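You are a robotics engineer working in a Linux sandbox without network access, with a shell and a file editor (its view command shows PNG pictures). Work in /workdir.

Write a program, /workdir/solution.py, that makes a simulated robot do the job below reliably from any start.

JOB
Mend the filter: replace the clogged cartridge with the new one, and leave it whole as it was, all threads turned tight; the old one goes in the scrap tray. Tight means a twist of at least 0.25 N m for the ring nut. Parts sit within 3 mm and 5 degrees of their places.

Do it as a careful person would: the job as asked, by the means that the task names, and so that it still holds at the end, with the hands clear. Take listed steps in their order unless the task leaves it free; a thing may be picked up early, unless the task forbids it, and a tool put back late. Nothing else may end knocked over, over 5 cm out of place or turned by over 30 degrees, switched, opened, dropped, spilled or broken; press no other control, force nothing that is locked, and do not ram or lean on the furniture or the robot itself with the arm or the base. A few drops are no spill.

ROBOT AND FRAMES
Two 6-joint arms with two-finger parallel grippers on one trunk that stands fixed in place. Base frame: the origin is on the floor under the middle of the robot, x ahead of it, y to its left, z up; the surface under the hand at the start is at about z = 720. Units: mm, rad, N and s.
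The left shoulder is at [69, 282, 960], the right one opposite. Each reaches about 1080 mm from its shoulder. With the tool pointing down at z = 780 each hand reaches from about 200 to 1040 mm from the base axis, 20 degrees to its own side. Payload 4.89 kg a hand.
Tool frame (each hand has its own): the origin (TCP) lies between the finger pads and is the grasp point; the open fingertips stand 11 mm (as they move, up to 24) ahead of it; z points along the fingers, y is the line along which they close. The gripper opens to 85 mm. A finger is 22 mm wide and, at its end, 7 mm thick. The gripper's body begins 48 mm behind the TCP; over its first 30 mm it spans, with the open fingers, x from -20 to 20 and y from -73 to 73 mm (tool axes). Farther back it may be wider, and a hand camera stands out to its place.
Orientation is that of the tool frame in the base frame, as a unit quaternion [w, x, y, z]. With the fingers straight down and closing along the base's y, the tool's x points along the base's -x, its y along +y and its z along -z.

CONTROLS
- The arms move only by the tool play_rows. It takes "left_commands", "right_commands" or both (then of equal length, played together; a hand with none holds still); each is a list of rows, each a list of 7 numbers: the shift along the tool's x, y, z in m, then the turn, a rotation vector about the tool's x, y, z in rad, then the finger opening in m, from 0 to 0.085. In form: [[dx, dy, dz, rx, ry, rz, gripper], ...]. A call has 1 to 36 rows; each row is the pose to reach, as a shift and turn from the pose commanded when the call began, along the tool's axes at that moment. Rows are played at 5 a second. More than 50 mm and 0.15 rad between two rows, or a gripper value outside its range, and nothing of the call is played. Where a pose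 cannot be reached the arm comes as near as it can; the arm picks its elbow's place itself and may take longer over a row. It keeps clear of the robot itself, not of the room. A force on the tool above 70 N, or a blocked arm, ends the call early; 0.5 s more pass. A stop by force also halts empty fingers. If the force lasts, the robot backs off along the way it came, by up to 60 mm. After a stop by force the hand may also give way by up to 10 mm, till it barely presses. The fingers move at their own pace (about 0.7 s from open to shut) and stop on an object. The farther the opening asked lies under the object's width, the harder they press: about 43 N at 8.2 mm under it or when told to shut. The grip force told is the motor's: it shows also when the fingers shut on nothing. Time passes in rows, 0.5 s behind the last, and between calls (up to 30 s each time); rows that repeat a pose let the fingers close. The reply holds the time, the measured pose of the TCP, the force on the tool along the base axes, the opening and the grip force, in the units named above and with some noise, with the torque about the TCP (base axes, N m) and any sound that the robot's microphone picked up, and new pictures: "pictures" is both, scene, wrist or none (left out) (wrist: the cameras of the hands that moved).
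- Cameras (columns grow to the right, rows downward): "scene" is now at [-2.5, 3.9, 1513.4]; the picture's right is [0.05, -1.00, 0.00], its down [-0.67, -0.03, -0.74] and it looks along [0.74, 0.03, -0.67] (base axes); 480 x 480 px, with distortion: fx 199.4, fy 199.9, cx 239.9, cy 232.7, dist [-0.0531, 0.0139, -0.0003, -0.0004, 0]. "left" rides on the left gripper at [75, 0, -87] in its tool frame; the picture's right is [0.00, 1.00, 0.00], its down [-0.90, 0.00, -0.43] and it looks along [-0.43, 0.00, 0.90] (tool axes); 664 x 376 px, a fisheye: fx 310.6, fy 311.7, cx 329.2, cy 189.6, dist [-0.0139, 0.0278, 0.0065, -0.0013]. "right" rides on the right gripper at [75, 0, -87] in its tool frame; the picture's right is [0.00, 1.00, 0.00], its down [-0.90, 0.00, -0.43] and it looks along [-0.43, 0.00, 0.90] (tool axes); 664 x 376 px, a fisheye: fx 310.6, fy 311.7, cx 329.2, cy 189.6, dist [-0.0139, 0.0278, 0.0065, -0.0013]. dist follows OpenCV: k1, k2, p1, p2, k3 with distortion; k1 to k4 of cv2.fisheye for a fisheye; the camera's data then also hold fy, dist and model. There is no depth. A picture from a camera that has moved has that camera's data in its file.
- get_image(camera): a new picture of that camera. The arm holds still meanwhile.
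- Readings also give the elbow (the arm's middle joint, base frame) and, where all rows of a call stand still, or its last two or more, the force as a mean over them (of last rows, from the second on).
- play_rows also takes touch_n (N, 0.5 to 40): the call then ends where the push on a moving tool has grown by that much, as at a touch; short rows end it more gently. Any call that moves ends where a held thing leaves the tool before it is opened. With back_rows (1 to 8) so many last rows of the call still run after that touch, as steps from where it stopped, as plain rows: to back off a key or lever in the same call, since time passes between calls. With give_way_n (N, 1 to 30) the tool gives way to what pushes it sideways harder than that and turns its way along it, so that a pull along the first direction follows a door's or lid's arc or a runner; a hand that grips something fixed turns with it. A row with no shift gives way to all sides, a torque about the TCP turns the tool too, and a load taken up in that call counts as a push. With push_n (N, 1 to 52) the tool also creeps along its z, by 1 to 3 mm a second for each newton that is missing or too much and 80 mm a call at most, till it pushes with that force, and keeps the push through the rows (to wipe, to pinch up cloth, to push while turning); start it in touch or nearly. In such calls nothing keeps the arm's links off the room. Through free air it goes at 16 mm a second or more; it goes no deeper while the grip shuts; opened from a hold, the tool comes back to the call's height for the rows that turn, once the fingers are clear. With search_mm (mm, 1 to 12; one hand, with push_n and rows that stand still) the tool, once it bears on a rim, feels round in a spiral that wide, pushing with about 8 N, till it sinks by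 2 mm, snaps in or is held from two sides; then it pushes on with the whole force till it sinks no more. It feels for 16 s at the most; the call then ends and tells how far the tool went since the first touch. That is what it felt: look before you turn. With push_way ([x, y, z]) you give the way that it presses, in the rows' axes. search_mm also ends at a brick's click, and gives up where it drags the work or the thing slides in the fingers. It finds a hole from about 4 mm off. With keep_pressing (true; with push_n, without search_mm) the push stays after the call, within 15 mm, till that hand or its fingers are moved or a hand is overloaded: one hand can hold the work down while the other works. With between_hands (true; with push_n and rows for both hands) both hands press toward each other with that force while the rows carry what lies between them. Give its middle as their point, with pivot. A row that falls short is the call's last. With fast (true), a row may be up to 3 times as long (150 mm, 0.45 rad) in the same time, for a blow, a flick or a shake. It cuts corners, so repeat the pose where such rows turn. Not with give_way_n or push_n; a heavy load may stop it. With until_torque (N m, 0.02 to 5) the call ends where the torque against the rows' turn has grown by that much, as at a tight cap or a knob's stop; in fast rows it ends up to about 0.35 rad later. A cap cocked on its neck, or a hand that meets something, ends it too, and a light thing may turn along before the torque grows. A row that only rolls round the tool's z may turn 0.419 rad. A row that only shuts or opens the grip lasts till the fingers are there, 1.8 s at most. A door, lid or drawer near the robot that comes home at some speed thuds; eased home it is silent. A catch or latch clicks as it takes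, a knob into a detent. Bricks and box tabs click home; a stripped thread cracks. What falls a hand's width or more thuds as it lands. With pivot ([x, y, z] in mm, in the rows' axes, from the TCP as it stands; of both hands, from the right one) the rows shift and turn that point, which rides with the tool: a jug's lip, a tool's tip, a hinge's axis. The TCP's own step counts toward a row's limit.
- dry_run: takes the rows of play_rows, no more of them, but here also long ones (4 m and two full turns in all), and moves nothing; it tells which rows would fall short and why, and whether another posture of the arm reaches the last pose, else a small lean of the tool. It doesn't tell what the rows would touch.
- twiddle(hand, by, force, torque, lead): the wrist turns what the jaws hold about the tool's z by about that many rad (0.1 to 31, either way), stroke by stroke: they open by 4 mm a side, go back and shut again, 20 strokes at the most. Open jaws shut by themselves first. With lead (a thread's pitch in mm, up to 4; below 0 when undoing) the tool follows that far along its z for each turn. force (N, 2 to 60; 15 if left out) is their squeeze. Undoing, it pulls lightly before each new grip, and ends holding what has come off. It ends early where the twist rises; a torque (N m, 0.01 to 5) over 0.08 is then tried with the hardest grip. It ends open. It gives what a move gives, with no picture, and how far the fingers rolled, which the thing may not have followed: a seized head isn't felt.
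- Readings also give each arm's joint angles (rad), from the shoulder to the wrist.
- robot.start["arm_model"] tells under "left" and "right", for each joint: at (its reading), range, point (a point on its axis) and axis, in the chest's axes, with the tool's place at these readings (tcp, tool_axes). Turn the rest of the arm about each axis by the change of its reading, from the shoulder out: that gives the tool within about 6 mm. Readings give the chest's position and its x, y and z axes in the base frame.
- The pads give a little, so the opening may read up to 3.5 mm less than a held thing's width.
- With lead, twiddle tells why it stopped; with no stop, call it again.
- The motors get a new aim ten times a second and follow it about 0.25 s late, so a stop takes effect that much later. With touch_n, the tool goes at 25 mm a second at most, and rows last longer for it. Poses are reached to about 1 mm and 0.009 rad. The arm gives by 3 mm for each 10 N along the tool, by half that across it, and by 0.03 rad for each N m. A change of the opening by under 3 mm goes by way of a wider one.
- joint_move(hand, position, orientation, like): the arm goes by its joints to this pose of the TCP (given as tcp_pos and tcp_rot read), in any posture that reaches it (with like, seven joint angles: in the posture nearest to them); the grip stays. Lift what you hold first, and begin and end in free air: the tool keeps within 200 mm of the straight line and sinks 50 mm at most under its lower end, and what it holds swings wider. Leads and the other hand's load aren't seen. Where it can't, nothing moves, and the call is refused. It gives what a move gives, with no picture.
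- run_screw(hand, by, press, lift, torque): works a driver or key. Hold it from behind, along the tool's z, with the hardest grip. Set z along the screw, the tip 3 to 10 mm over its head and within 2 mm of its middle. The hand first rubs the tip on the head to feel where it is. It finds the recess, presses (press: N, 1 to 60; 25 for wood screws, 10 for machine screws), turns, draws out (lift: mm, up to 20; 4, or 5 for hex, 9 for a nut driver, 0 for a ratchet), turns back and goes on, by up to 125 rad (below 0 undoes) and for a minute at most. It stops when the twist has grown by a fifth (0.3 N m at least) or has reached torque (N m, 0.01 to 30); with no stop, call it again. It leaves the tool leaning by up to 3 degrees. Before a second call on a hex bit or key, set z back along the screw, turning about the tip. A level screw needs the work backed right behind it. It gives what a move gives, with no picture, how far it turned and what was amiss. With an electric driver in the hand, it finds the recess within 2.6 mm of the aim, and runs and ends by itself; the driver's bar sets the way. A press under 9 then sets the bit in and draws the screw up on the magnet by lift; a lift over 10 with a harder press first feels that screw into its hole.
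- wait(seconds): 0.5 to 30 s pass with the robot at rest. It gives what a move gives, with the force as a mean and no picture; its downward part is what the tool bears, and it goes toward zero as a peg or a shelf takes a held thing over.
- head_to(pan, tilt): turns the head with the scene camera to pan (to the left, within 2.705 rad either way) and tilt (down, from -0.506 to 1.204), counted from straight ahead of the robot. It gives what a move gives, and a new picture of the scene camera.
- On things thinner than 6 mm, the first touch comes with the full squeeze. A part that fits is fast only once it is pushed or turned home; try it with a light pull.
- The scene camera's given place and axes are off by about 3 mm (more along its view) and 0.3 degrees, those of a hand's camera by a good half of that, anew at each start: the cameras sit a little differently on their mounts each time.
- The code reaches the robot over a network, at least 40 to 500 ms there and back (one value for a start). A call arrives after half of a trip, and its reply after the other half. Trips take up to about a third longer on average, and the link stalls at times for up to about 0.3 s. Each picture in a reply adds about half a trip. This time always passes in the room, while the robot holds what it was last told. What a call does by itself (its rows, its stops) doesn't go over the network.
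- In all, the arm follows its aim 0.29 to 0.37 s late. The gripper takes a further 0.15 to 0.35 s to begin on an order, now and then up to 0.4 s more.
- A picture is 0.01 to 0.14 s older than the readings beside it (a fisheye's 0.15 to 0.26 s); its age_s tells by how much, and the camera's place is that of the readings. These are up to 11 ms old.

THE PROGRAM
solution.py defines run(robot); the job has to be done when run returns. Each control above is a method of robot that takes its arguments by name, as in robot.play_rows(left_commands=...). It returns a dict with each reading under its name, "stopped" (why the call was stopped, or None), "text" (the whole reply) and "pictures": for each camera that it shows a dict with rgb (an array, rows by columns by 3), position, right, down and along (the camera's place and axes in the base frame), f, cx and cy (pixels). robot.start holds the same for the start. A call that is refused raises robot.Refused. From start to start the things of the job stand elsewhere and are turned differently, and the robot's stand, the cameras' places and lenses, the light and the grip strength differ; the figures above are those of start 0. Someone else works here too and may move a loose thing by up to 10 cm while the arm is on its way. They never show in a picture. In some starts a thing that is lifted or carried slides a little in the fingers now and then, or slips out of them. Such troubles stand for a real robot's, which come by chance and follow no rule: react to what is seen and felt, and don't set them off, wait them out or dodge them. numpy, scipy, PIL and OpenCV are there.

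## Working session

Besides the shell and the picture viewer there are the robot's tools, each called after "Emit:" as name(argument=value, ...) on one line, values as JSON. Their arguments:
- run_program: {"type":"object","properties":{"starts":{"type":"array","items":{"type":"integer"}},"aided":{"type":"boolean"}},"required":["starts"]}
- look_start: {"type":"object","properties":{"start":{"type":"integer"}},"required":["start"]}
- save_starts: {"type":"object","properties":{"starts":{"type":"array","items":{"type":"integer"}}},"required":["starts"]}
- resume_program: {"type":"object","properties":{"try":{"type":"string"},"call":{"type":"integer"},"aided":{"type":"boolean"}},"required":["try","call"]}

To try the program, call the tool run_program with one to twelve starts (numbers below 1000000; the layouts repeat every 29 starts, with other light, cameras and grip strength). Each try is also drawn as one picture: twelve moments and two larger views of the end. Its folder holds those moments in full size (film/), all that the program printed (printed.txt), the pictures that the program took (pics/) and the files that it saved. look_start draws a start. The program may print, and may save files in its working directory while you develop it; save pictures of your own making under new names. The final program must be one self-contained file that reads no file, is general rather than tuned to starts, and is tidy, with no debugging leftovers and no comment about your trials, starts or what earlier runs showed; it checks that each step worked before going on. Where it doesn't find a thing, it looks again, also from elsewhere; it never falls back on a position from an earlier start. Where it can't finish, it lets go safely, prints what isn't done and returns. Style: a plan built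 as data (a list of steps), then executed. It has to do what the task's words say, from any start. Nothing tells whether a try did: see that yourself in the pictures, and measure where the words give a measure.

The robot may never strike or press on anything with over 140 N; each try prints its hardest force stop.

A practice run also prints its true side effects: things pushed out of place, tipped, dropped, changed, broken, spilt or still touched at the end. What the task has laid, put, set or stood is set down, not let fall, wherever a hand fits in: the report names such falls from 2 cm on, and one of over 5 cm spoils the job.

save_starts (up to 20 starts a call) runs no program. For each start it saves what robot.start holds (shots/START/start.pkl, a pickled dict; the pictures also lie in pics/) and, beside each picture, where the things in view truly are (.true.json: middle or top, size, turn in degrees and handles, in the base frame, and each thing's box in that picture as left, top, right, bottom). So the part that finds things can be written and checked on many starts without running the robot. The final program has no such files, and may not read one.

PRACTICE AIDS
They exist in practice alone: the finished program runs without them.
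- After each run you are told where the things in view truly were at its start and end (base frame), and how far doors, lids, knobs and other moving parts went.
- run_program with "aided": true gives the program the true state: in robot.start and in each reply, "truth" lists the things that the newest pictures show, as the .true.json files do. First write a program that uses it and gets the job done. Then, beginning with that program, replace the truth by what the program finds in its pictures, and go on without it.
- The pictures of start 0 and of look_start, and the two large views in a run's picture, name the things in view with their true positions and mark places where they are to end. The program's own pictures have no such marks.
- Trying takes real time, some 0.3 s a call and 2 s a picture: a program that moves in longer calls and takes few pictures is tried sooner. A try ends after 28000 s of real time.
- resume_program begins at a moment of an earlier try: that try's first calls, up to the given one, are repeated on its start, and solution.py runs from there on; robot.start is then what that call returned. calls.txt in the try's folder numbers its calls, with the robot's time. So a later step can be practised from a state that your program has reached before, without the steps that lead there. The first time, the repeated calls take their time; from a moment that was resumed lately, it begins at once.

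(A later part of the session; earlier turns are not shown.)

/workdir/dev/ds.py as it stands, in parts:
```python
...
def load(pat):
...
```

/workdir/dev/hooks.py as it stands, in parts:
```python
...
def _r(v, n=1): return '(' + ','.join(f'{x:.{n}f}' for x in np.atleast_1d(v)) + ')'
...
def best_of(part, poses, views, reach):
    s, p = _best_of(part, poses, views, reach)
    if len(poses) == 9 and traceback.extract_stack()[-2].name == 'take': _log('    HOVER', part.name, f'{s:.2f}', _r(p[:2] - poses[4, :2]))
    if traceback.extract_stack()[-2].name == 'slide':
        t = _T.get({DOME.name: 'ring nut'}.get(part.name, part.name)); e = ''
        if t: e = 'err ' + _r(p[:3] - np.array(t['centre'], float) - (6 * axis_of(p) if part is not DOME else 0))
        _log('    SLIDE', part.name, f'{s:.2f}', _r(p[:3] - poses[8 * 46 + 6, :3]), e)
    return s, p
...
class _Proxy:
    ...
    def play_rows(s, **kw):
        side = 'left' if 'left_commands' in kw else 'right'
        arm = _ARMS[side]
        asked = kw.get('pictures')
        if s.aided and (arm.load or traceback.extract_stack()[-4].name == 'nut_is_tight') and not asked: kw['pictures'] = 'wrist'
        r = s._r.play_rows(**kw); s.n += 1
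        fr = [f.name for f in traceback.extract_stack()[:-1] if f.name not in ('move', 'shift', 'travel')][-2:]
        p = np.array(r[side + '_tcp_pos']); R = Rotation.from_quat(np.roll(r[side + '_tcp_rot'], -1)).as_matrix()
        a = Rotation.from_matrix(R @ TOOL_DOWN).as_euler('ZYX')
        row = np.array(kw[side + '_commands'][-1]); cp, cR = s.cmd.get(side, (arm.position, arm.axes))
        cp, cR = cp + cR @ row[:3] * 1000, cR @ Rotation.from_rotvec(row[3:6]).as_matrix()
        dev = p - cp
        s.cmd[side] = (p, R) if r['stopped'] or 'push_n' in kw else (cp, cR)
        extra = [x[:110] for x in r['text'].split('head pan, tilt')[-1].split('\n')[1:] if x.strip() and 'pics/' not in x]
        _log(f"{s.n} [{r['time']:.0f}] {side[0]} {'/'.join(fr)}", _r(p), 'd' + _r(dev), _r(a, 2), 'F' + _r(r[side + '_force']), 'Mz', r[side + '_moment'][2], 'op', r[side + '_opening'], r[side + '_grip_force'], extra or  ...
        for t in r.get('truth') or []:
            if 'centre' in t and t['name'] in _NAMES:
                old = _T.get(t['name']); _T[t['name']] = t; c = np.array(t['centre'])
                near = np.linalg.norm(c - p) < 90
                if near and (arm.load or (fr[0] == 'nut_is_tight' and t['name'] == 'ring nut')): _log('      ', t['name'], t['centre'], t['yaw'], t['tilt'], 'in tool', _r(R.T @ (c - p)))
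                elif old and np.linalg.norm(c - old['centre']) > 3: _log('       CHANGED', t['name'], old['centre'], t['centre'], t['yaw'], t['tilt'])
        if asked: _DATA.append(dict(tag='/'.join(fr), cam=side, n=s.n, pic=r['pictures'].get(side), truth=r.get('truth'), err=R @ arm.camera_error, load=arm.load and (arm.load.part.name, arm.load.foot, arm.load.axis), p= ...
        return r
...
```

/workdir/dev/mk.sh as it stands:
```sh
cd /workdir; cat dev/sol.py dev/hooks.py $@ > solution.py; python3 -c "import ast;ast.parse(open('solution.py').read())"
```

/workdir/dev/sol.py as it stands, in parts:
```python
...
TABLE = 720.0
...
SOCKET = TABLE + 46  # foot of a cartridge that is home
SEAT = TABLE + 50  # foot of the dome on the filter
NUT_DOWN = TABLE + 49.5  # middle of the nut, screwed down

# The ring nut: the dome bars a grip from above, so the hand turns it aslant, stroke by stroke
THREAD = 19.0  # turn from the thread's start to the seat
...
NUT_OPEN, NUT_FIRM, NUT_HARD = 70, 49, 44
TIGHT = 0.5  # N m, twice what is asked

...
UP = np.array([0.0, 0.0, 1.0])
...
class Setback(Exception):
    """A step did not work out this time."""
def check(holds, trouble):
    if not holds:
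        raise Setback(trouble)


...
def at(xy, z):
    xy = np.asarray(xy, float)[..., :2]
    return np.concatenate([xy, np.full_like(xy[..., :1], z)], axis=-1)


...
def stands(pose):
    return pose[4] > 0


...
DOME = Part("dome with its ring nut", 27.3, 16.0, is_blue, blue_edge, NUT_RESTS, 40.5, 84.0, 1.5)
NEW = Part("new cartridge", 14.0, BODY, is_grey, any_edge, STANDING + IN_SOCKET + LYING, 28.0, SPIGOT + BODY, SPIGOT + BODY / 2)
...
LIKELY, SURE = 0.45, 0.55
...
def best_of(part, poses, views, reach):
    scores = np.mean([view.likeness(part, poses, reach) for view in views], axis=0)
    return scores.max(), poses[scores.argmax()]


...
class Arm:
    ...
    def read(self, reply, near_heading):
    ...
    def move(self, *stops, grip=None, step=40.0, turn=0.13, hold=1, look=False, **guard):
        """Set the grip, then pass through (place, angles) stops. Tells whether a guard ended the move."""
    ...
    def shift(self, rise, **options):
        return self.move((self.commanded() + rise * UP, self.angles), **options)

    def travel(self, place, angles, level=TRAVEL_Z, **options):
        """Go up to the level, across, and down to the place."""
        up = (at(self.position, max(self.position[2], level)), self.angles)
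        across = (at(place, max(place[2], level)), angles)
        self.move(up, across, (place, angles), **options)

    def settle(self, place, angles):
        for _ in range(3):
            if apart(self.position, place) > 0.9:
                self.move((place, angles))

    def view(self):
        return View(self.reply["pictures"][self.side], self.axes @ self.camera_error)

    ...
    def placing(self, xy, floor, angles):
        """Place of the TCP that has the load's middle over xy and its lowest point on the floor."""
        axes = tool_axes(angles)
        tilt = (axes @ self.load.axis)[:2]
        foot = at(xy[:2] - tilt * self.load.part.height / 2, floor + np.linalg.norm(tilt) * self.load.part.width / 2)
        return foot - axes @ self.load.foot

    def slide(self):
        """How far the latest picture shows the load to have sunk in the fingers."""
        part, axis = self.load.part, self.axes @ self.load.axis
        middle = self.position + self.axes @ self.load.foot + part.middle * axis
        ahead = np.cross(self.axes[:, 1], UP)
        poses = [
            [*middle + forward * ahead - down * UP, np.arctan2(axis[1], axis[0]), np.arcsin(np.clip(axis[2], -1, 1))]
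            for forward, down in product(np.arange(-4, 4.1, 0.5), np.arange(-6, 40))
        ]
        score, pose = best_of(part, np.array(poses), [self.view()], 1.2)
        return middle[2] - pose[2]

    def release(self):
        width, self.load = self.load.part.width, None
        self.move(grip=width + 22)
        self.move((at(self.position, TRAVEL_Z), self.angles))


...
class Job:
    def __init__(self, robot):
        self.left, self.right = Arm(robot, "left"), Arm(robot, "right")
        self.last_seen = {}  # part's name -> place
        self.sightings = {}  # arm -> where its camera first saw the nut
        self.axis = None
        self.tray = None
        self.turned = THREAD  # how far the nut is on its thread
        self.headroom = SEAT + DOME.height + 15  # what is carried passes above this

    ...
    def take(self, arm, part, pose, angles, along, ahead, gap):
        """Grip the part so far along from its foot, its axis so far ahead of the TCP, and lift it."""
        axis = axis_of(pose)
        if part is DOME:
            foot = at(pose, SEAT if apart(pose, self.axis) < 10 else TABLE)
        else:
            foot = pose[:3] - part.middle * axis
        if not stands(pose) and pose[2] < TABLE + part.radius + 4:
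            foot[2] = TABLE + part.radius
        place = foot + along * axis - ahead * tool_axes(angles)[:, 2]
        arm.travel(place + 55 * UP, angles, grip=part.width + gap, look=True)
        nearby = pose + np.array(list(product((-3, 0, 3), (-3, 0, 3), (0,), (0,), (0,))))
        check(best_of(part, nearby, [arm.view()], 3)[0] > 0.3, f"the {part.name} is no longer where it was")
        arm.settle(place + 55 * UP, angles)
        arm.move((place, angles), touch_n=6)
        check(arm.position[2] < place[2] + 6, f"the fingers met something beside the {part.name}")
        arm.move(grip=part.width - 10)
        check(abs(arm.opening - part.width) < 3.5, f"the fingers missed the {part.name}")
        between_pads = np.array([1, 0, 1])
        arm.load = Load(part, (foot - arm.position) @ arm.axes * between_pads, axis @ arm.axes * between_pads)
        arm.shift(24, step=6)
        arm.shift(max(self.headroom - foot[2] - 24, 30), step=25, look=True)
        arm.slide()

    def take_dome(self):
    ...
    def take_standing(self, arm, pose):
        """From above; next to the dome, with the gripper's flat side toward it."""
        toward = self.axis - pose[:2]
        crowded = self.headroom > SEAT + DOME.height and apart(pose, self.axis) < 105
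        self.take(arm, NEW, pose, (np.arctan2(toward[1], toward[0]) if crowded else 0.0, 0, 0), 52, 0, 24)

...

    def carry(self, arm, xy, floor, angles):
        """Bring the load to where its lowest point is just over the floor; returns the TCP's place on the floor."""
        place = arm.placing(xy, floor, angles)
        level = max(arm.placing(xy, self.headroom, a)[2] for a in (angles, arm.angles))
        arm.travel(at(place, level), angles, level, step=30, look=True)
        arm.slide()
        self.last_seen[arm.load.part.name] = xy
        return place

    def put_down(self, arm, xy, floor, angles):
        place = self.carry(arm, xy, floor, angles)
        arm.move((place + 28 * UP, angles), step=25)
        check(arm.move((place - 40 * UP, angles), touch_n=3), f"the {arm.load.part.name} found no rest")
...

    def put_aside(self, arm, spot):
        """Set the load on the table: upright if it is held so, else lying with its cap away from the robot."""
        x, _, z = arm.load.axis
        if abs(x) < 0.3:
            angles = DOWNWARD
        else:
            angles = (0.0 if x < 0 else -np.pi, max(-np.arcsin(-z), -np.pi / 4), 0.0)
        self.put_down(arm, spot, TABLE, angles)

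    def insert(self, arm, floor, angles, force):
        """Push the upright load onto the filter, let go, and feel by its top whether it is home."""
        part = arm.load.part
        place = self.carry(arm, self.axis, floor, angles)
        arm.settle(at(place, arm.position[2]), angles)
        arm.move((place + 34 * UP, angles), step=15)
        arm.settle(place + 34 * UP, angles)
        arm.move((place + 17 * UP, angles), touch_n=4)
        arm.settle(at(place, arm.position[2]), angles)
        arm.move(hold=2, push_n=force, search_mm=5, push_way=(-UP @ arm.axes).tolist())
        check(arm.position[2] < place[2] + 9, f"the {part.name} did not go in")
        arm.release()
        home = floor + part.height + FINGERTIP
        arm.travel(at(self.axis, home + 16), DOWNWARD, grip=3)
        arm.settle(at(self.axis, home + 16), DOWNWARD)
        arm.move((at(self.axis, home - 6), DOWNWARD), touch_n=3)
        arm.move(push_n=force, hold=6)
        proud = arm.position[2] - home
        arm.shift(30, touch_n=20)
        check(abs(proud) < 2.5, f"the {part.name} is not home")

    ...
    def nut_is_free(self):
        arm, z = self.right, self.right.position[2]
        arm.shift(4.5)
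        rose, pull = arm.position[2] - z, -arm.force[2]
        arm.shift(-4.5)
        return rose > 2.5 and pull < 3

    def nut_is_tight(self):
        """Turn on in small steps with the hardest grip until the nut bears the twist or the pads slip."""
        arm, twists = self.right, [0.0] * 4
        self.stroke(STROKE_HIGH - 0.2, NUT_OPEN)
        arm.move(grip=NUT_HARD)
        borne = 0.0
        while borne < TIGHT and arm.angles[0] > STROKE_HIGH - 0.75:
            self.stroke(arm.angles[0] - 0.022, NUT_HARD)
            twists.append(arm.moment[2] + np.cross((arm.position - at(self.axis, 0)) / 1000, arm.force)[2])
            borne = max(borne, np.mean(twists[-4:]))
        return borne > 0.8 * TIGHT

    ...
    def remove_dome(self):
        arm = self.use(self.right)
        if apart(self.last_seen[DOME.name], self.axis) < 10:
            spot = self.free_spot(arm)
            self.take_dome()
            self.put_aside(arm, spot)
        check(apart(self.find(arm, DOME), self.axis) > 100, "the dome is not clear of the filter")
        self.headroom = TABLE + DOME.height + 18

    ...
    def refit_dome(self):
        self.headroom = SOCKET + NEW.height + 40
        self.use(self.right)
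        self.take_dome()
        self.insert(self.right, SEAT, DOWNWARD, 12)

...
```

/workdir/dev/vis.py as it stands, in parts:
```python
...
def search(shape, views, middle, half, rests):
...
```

```bash
cd /workdir; python3 - <<'E'
s=open('dev/sol.py').read()
def rep(a,b,n=1):
    global s
    assert s.count(a)==n,(a,s.count(a))
    s=s.replace(a,b)
a=s.index("    def slide(self)"); b=s.index("    def release(self)")
s=s[:a]+'''    def load_sank(self):
        """Whether the latest picture shows an upright load well below where it was gripped."""
        middle = self.position + self.axes @ self.load.foot + self.load.part.middle * UP
        poses = np.array([[*middle - depth * UP, 0, np.pi / 2] for depth in range(-8, 40)])
        score, pose = best_of(self.load.part, poses, [self.view()], 1.5)
        return score > LIKELY and middle[2] - pose[2] > 12

'''+s[b:]
rep("""        arm.shift(24, step=6)
        arm.shift(max(self.headroom - foot[2] - 24, 30), step=25, look=True)
        arm.slide()
""","""        arm.shift(24, step=6, look=True)
        if stands(pose) and arm.load_sank():
            arm.move((place, angles), touch_n=3)
            arm.release()
            raise Setback(f"the {part.name} slid in the fingers")
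""")
a=s.index("    def carry(self"); b=s.index("    def put_aside(self")
s=s[:a]+'''    def carry(self, arm, xy, floor, angles):
        """Bring the load over xy, its lowest point at the height of the floor."""
        level = max(arm.placing(xy, self.headroom, a)[2] for a in (angles, arm.angles))
        self.last_seen[arm.load.part.name] = xy
        arm.travel(arm.placing(xy, floor, angles), angles, level)

    def put_down(self, arm, xy, floor, angles):
        self.carry(arm, xy, floor + 34, angles)
        check(arm.shift(-75, touch_n=3), f"the {arm.load.part.name} found no rest")
        arm.release()

'''+s[b:]
rep("""        part = arm.load.part
        place = self.carry(arm, self.axis, floor, angles)
        arm.settle(at(place, arm.position[2]), angles)
        arm.move((place + 34 * UP, angles), step=15)
        arm.settle(place + 34 * UP, angles)
        arm.move((place + 17 * UP, angles), touch_n=4)
        arm.settle(at(place, arm.position[2]), angles)
""","""        part, place = arm.load.part, arm.placing(self.axis, floor, angles)
        self.carry(arm, self.axis, self.headroom, angles)
        for height in (55, 17):
            arm.settle(at(place, arm.position[2]), angles)
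            if arm.position[2] > place[2] + height:
                arm.move((place + height * UP, angles), touch_n=4)
        arm.settle(at(place, arm.position[2]), angles)
""")
rep("""        self.move(up, across, (place, angles), **options)""","""        self.move(up, up, across, across, (place, angles), **options)""")
rep("""        rose, pull = arm.position[2] - z, -arm.force[2]
        arm.shift(-4.5)
        return rose > 2.5 and pull < 3
""","""        free = arm.position[2] - z > 2.5 and arm.force[2] > -3
        if not free:
            arm.shift(-4.5)
        return free
""")
rep("self.headroom = SEAT + DOME.height + 15  #","self.headroom = HIGH_PASS  #")
rep("self.headroom = TABLE + DOME.height + 18","self.headroom = LOW_PASS")
rep("self.headroom = SOCKET + NEW.height + 40","self.headroom = HIGH_PASS")
rep("crowded = self.headroom > SEAT + DOME.height and","crowded = self.headroom == HIGH_PASS and")
rep("""# The ring nut: the dome bars""","""LOW_PASS, HIGH_PASS = TABLE + 105, TABLE + 158  # a load's foot clears the bench, or the filter too

# The ring nut: the dome bars""")
rep("screwed down\n\nLOW_PASS","screwed down\nLOW_PASS")
open('dev/sol.py','w').write(s)
s=open('dev/hooks.py').read()
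rep("name == 'slide'","name == 'load_sank'")
rep("poses[8 * 46 + 6, :3]","poses[8, :3]")
rep("if x.strip() and 'pics/' not in x]","if x.strip() and 'pics/' not in x and 'stops so far' not in x]")
rep("'d' + _r(dev), ","")
open('dev/hooks.py','w').write(s)
E
sh dev/mk.sh; grep -n "nut_is_tight" -A1 runs/017_start{0,22,19}/log.txt | grep -v "^--" | sed 's/ d([^)]*)//' | cut -c12-150 | head -70
```

```text
art0/log.txt:266:181 [545] r nut_is_tight/stroke (630.5,27.2,780.0) (1.26,-0.91,-0.01) F(0.0,0.5,-0.2) Mz -0.02 op 70.5 0.1 
art0/log.txt-267-       ring nut [632.0, 35.0, 770.0] -35.0 0 in tool (3.0,1.0,12.4)
art0/log.txt:268:182 [546] r tighten_nut/nut_is_tight (629.4,27.3,780.3) (1.26,-0.91,-0.00) F(-3.8,0.5,0.3) Mz 0.05 op 55.2 43.0 
art0/log.txt:269:183 [548] r nut_is_tight/stroke (629.4,27.3,780.3) (1.25,-0.90,-0.00) F(-2.7,-0.7,2.5) Mz 0.37 op 55.2 42.5 
art0/log.txt-270-       ring nut [632.0, 35.0, 770.0] -35.0 0 in tool (3.1,-0.0,12.8)
art0/log.txt:271:184 [549] r nut_is_tight/stroke (629.1,27.3,780.2) (1.22,-0.91,0.00) F(-0.6,-0.2,5.5) Mz 0.02 op 55.2 42.6 
art0/log.txt-272-       ring nut [632.0, 35.0, 770.0] -37.0 0 in tool (3.0,-0.1,12.8)
art0/log.txt:273:185 [550] r nut_is_tight/stroke (629.0,27.4,780.3) (1.20,-0.91,0.00) F(-3.8,-1.8,6.2) Mz 0.01 op 55.2 43.0 
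art0/log.txt-274-       ring nut [632.0, 35.0, 770.0] -38.0 0 in tool (3.2,-0.0,12.8)
art0/log.txt:275:186 [552] r nut_is_tight/stroke (628.9,27.4,780.1) (1.17,-0.91,0.00) F(-0.4,0.7,3.3) Mz 0.01 op 55.2 42.7 
art0/log.txt-276-       ring nut [632.0, 35.0, 770.0] -39.0 0 in tool (3.0,0.1,12.7)
art0/log.txt:277:187 [553] r nut_is_tight/stroke (628.7,27.5,780.1) (1.14,-0.91,0.01) F(1.0,1.3,3.5) Mz 0.03 op 55.2 43.2 
art0/log.txt-278-       ring nut [632.0, 35.0, 770.0] -41.0 0 in tool (2.9,0.0,12.7)
art0/log.txt:279:188 [554] r nut_is_tight/stroke (628.5,27.7,780.1) (1.11,-0.91,0.01) F(1.9,-1.6,5.0) Mz -0.05 op 55.2 42.3 
art0/log.txt-280-       ring nut [632.0, 35.0, 769.0] -42.0 0 in tool (3.7,-0.0,13.2)
art0/log.txt:281:189 [556] r nut_is_tight/stroke (628.4,27.8,780.1) (1.09,-0.90,0.01) F(1.1,-2.0,2.9) Mz -0.04 op 55.2 43.1 
art0/log.txt-282-       ring nut [632.0, 35.0, 769.0] -44.0 0 in tool (3.8,0.1,13.2)
art0/log.txt:283:190 [557] r nut_is_tight/stroke (628.0,28.0,780.1) (1.06,-0.91,0.01) F(2.5,-0.2,7.4) Mz 0.22 op 55.2 42.7 
art0/log.txt-284-       ring nut [632.0, 35.0, 769.0] -45.0 0 in tool (3.8,-0.2,13.2)
art0/log.txt:285:191 [558] r nut_is_tight/stroke (627.8,28.1,780.0) (1.04,-0.91,0.00) F(3.1,0.1,3.0) Mz 0.32 op 55.2 42.5 
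art0/log.txt-286-       ring nut [632.0, 35.0, 769.0] -46.0 0 in tool (3.7,-0.2,13.1)
art0/log.txt:287:192 [560] r nut_is_tight/stroke (627.7,28.3,779.9) (1.03,-0.91,-0.00) F(-1.1,-0.3,3.5) Mz 0.39 op 55.2 43.0 
art0/log.txt-288-       ring nut [632.0, 35.0, 769.0] -47.0 0 in tool (3.7,-0.1,13.0)
art0/log.txt:289:193 [561] r nut_is_tight/stroke (627.6,28.3,779.9) (1.01,-0.91,-0.01) F(-0.5,2.4,2.8) Mz 0.44 op 55.2 42.6 
art0/log.txt-290-       ring nut [632.0, 35.0, 769.0] -48.0 0 in tool (3.7,-0.1,13.0)
art0/log.txt:291:194 [562] r nut_is_tight/stroke (627.5,28.5,779.9) (1.00,-0.91,-0.01) F(-4.3,0.4,4.3) Mz 0.49 op 55.2 43.0 
art0/log.txt-292-       ring nut [632.0, 35.0, 769.0] -49.0 0 in tool (3.7,-0.2,12.9)
art0/log.txt:293:195 [564] r nut_is_tight/stroke (627.5,28.5,779.9) (0.98,-0.91,-0.00) F(-1.5,2.4,1.6) Mz 0.51 op 55.2 43.0 
art0/log.txt-294-       ring nut [632.0, 35.0, 769.0] -49.0 0 in tool (3.7,-0.1,12.9)
art0/log.txt:295:196 [565] r nut_is_tight/stroke (627.2,28.5,779.9) (0.96,-0.91,-0.00) F(-1.3,1.6,2.8) Mz 0.51 op 55.2 42.8 
art0/log.txt-296-       ring nut [632.0, 35.0, 769.0] -50.0 0 in tool (3.6,-0.1,13.1)
art0/log.txt:297:197 [567] r nut_is_tight/stroke (627.0,28.4,779.9) (0.94,-0.91,-0.00) F(-1.8,-1.6,2.6) Mz 0.56 op 55.2 42.8 
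art0/log.txt-298-       ring nut [632.0, 35.0, 769.0] -51.0 0 in tool (3.5,-0.1,13.2)
art0/log.txt:299:198 [568] r nut_is_tight/stroke (626.6,28.1,780.0) (0.92,-0.91,-0.00) F(-2.9,-0.8,3.0) Mz 0.57 op 55.2 43.1 
art0/log.txt-300-       ring nut [632.0, 35.0, 769.0] -51.0 0 in tool (3.3,-0.1,13.7)
art22/log.txt:325:219 [626] r nut_is_tight/stroke (630.0,77.4,778.9) (1.26,-0.91,0.01) F(0.6,0.6,0.0) Mz -0.04 op 70.0 0.1 
art22/log.txt-326-       ring nut [632.0, 85.0, 769.0] -43.0 0 in tool (3.0,0.4,12.3)
art22/log.txt:327:220 [628] r tighten_nut/nut_is_tight (629.6,77.5,779.0) (1.26,-0.91,0.01) F(-1.4,-0.1,0.8) Mz -0.13 op 56.0 41.7 
art22/log.txt:328:221 [629] r nut_is_tight/stroke (629.5,77.7,779.1) (1.23,-0.91,0.01) F(0.3,-0.2,0.2) Mz 0.4 op 56.0 41.6 
art22/log.txt-329-       ring nut [632.0, 85.0, 769.0] -44.0 0 in tool (3.2,-0.0,12.3)
art22/log.txt:330:222 [630] r nut_is_tight/stroke (629.3,77.8,779.1) (1.20,-0.91,0.01) F(0.1,0.2,-0.7) Mz 0.12 op 56.0 42.2 
art22/log.txt-331-       ring nut [632.0, 85.0, 769.0] -46.0 0 in tool (3.2,-0.1,12.3)
art22/log.txt:332:223 [631] r nut_is_tight/stroke (629.1,77.9,779.1) (1.18,-0.91,0.01) F(5.6,-1.1,0.5) Mz 0.51 op 56.0 41.8 
art22/log.txt-333-       ring nut [632.0, 85.0, 769.0] -47.0 0 in tool (3.2,-0.1,12.3)
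art22/log.txt:334:224 [633] r nut_is_tight/stroke (628.9,78.1,779.0) (1.16,-0.91,0.00) F(2.7,2.1,0.3) Mz 0.49 op 56.0 41.7 
art22/log.txt-335-       ring nut [632.0, 85.0, 769.0] -48.0 0 in tool (3.2,-0.1,12.1)
art22/log.txt:336:225 [634] r nut_is_tight/stroke (628.8,78.2,779.0) (1.14,-0.91,0.00) F(-1.2,2.5,0.2) Mz 0.77 op 56.0 41.8 
art22/log.txt-337-       ring nut [632.0, 85.0, 769.0] -49.0 0 in tool (3.3,-0.1,12.1)
art22/log.txt:338:226 [635] r nut_is_tight/stroke (628.7,78.3,779.0) (1.12,-0.91,0.00) F(-1.0,3.1,0.3) Mz 0.98 op 56.0 41.6 
art22/log.txt-339-       ring nut [632.0, 85.0, 769.0] -50.0 0 in tool (3.3,-0.1,12.0)
art19/log.txt:253:174 [545] r nut_is_tight/stroke (629.7,-23.2,779.7) (1.25,-0.91,0.01) F(0.2,-0.4,-0.1) Mz -0.01 op 70.3 0.0 
art19/log.txt-254-       ring nut [632.0, -15.0, 770.0] -36.0 0 in tool (2.4,0.4,12.7)
art19/log.txt:255:175 [547] r tighten_nut/nut_is_tight (629.4,-23.1,779.7) (1.24,-0.91,0.01) F(-0.4,-0.7,0.2) Mz 0.04 op 55.6 31.3 
art19/log.txt:256:176 [548] r nut_is_tight/stroke (629.2,-23.0,779.7) (1.22,-0.91,0.01) F(-0.7,-2.7,2.4) Mz 0.01 op 55.6 31.7 
art19/log.txt-257-       ring nut [632.0, -15.0, 770.0] -37.0 0 in tool (2.5,0.0,12.6)
art19/log.txt:258:177 [550] r nut_is_tight/stroke (628.9,-23.1,779.8) (1.20,-0.91,0.01) F(1.5,-2.2,0.2) Mz 0.38 op 55.6 31.7 
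art19/log.txt-259-       ring nut [632.0, -15.0, 770.0] -38.0 0 in tool (2.4,-0.1,12.9)
art19/log.txt:260:178 [551] r nut_is_tight/stroke (628.6,-23.0,779.8) (1.16,-0.91,0.01) F(1.0,-3.6,1.1) Mz -0.06 op 55.6 31.7 
art19/log.txt-261-       ring nut [632.0, -15.0, 769.0] -40.0 0 in tool (3.1,-0.1,13.5)
art19/log.txt:262:179 [552] r nut_is_tight/stroke (628.4,-22.9,779.8) (1.13,-0.91,0.00) F(-2.1,-3.3,3.8) Mz 0.21 op 55.6 31.8 
art19/log.txt-263-       ring nut [632.0, -15.0, 769.0] -42.0 0 in tool (3.2,0.0,13.5)
art19/log.txt:264:180 [554] r nut_is_tight/stroke (628.6,-22.8,779.6) (1.11,-0.91,0.00) F(0.1,-4.2,1.3) Mz 0.26 op 55.6 31.9 
art19/log.txt-265-       ring nut [632.0, -15.0, 769.0] -43.0 0 in tool (3.1,0.4,13.2)
art19/log.txt:266:181 [555] r nut_is_tight/stroke (628.4,-22.6,779.6) (1.10,-0.91,-0.00) F(2.2,-0.6,0.9) Mz 0.32 op 55.6 32.2 
art19/log.txt-267-       ring nut [632.0, -15.0, 769.0] -44.0 0 in tool (3.2,0.3,13.2)
art19/log.txt:268:182 [557] r nut_is_tight/stroke (628.3,-22.6,779.5) (1.08,-0.91,-0.01) F(-1.7,-2.6,2.5) Mz 0.32 op 55.6 31.9 
art19/log.txt-269-       ring nut [632.0, -15.0, 769.0] -45.0 0 in tool (3.1,0.4,13.1)
art19/log.txt:270:183 [558] r nut_is_tight/stroke (628.1,-22.5,779.5) (1.06,-0.91,-0.00) F(2.0,-3.3,-0.1) Mz 0.34 op 55.6 31.7 
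art19/log.txt-271-       ring nut [632.0, -15.0, 769.0] -46.0 0 in tool (3.1,0.3,13.1)
art19/log.txt:272:184 [560] r nut_is_tight/stroke (627.7,-22.2,779.5) (1.05,-0.91,-0.01) F(1.6,-4.1,-0.4) Mz 0.53 op 55.6 32.2 
```

```bash
cd /workdir; python3 - <<'E'
s=open('dev/sol.py').read()
def rep(a,b,n=1):
    global s
    assert s.count(a)==n,(a,s.count(a))
    s=s.replace(a,b)
rep("[0.0] * 4","[0.0] * 5"); rep("twists[-4:]","twists[-5:]"); rep("0.8 * TIGHT","0.75 * TIGHT")
rep("TIGHT = 0.5  # N m, twice what is asked","TIGHT = 0.55  # N m, a good twice what is asked")
open('dev/sol.py','w').write(s)
E
sh dev/mk.sh
cat > dev/ev.py <<'E'
import sys, glob, re
for d in sorted(glob.glob('runs/'+sys.argv[1]+'*')):
    L=open(d+'/log.txt').read().split('\n'); print('==',d[5:], [l for l in L if re.match(r'\d+ \[',l)][-1].split(']')[0])
    for i,l in enumerate(L):
        if l.startswith('SETBACK'):
            j=max(k for k in range(i) if re.match(r'\d+ \[',L[k]))
            for x in L[j:i+1]: print('   ',re.sub(r' Mz \S+','',x.strip())[:190])
    tw=[l for l in L if 'nut_is_tight/stroke' in l]
    mz=[float(re.search(r'Mz (\S+)',l).group(1)) for l in tw]
    print('    twists',len(mz),mz[-8:],'grip',tw and tw[-1].split(' op ')[1].split()[1], 'slides', [re.search(r'\(\S+,(\S+)\)',l).group(1) for l in L if 'SLIDE' in l])
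E
```

```text
(no output)
```

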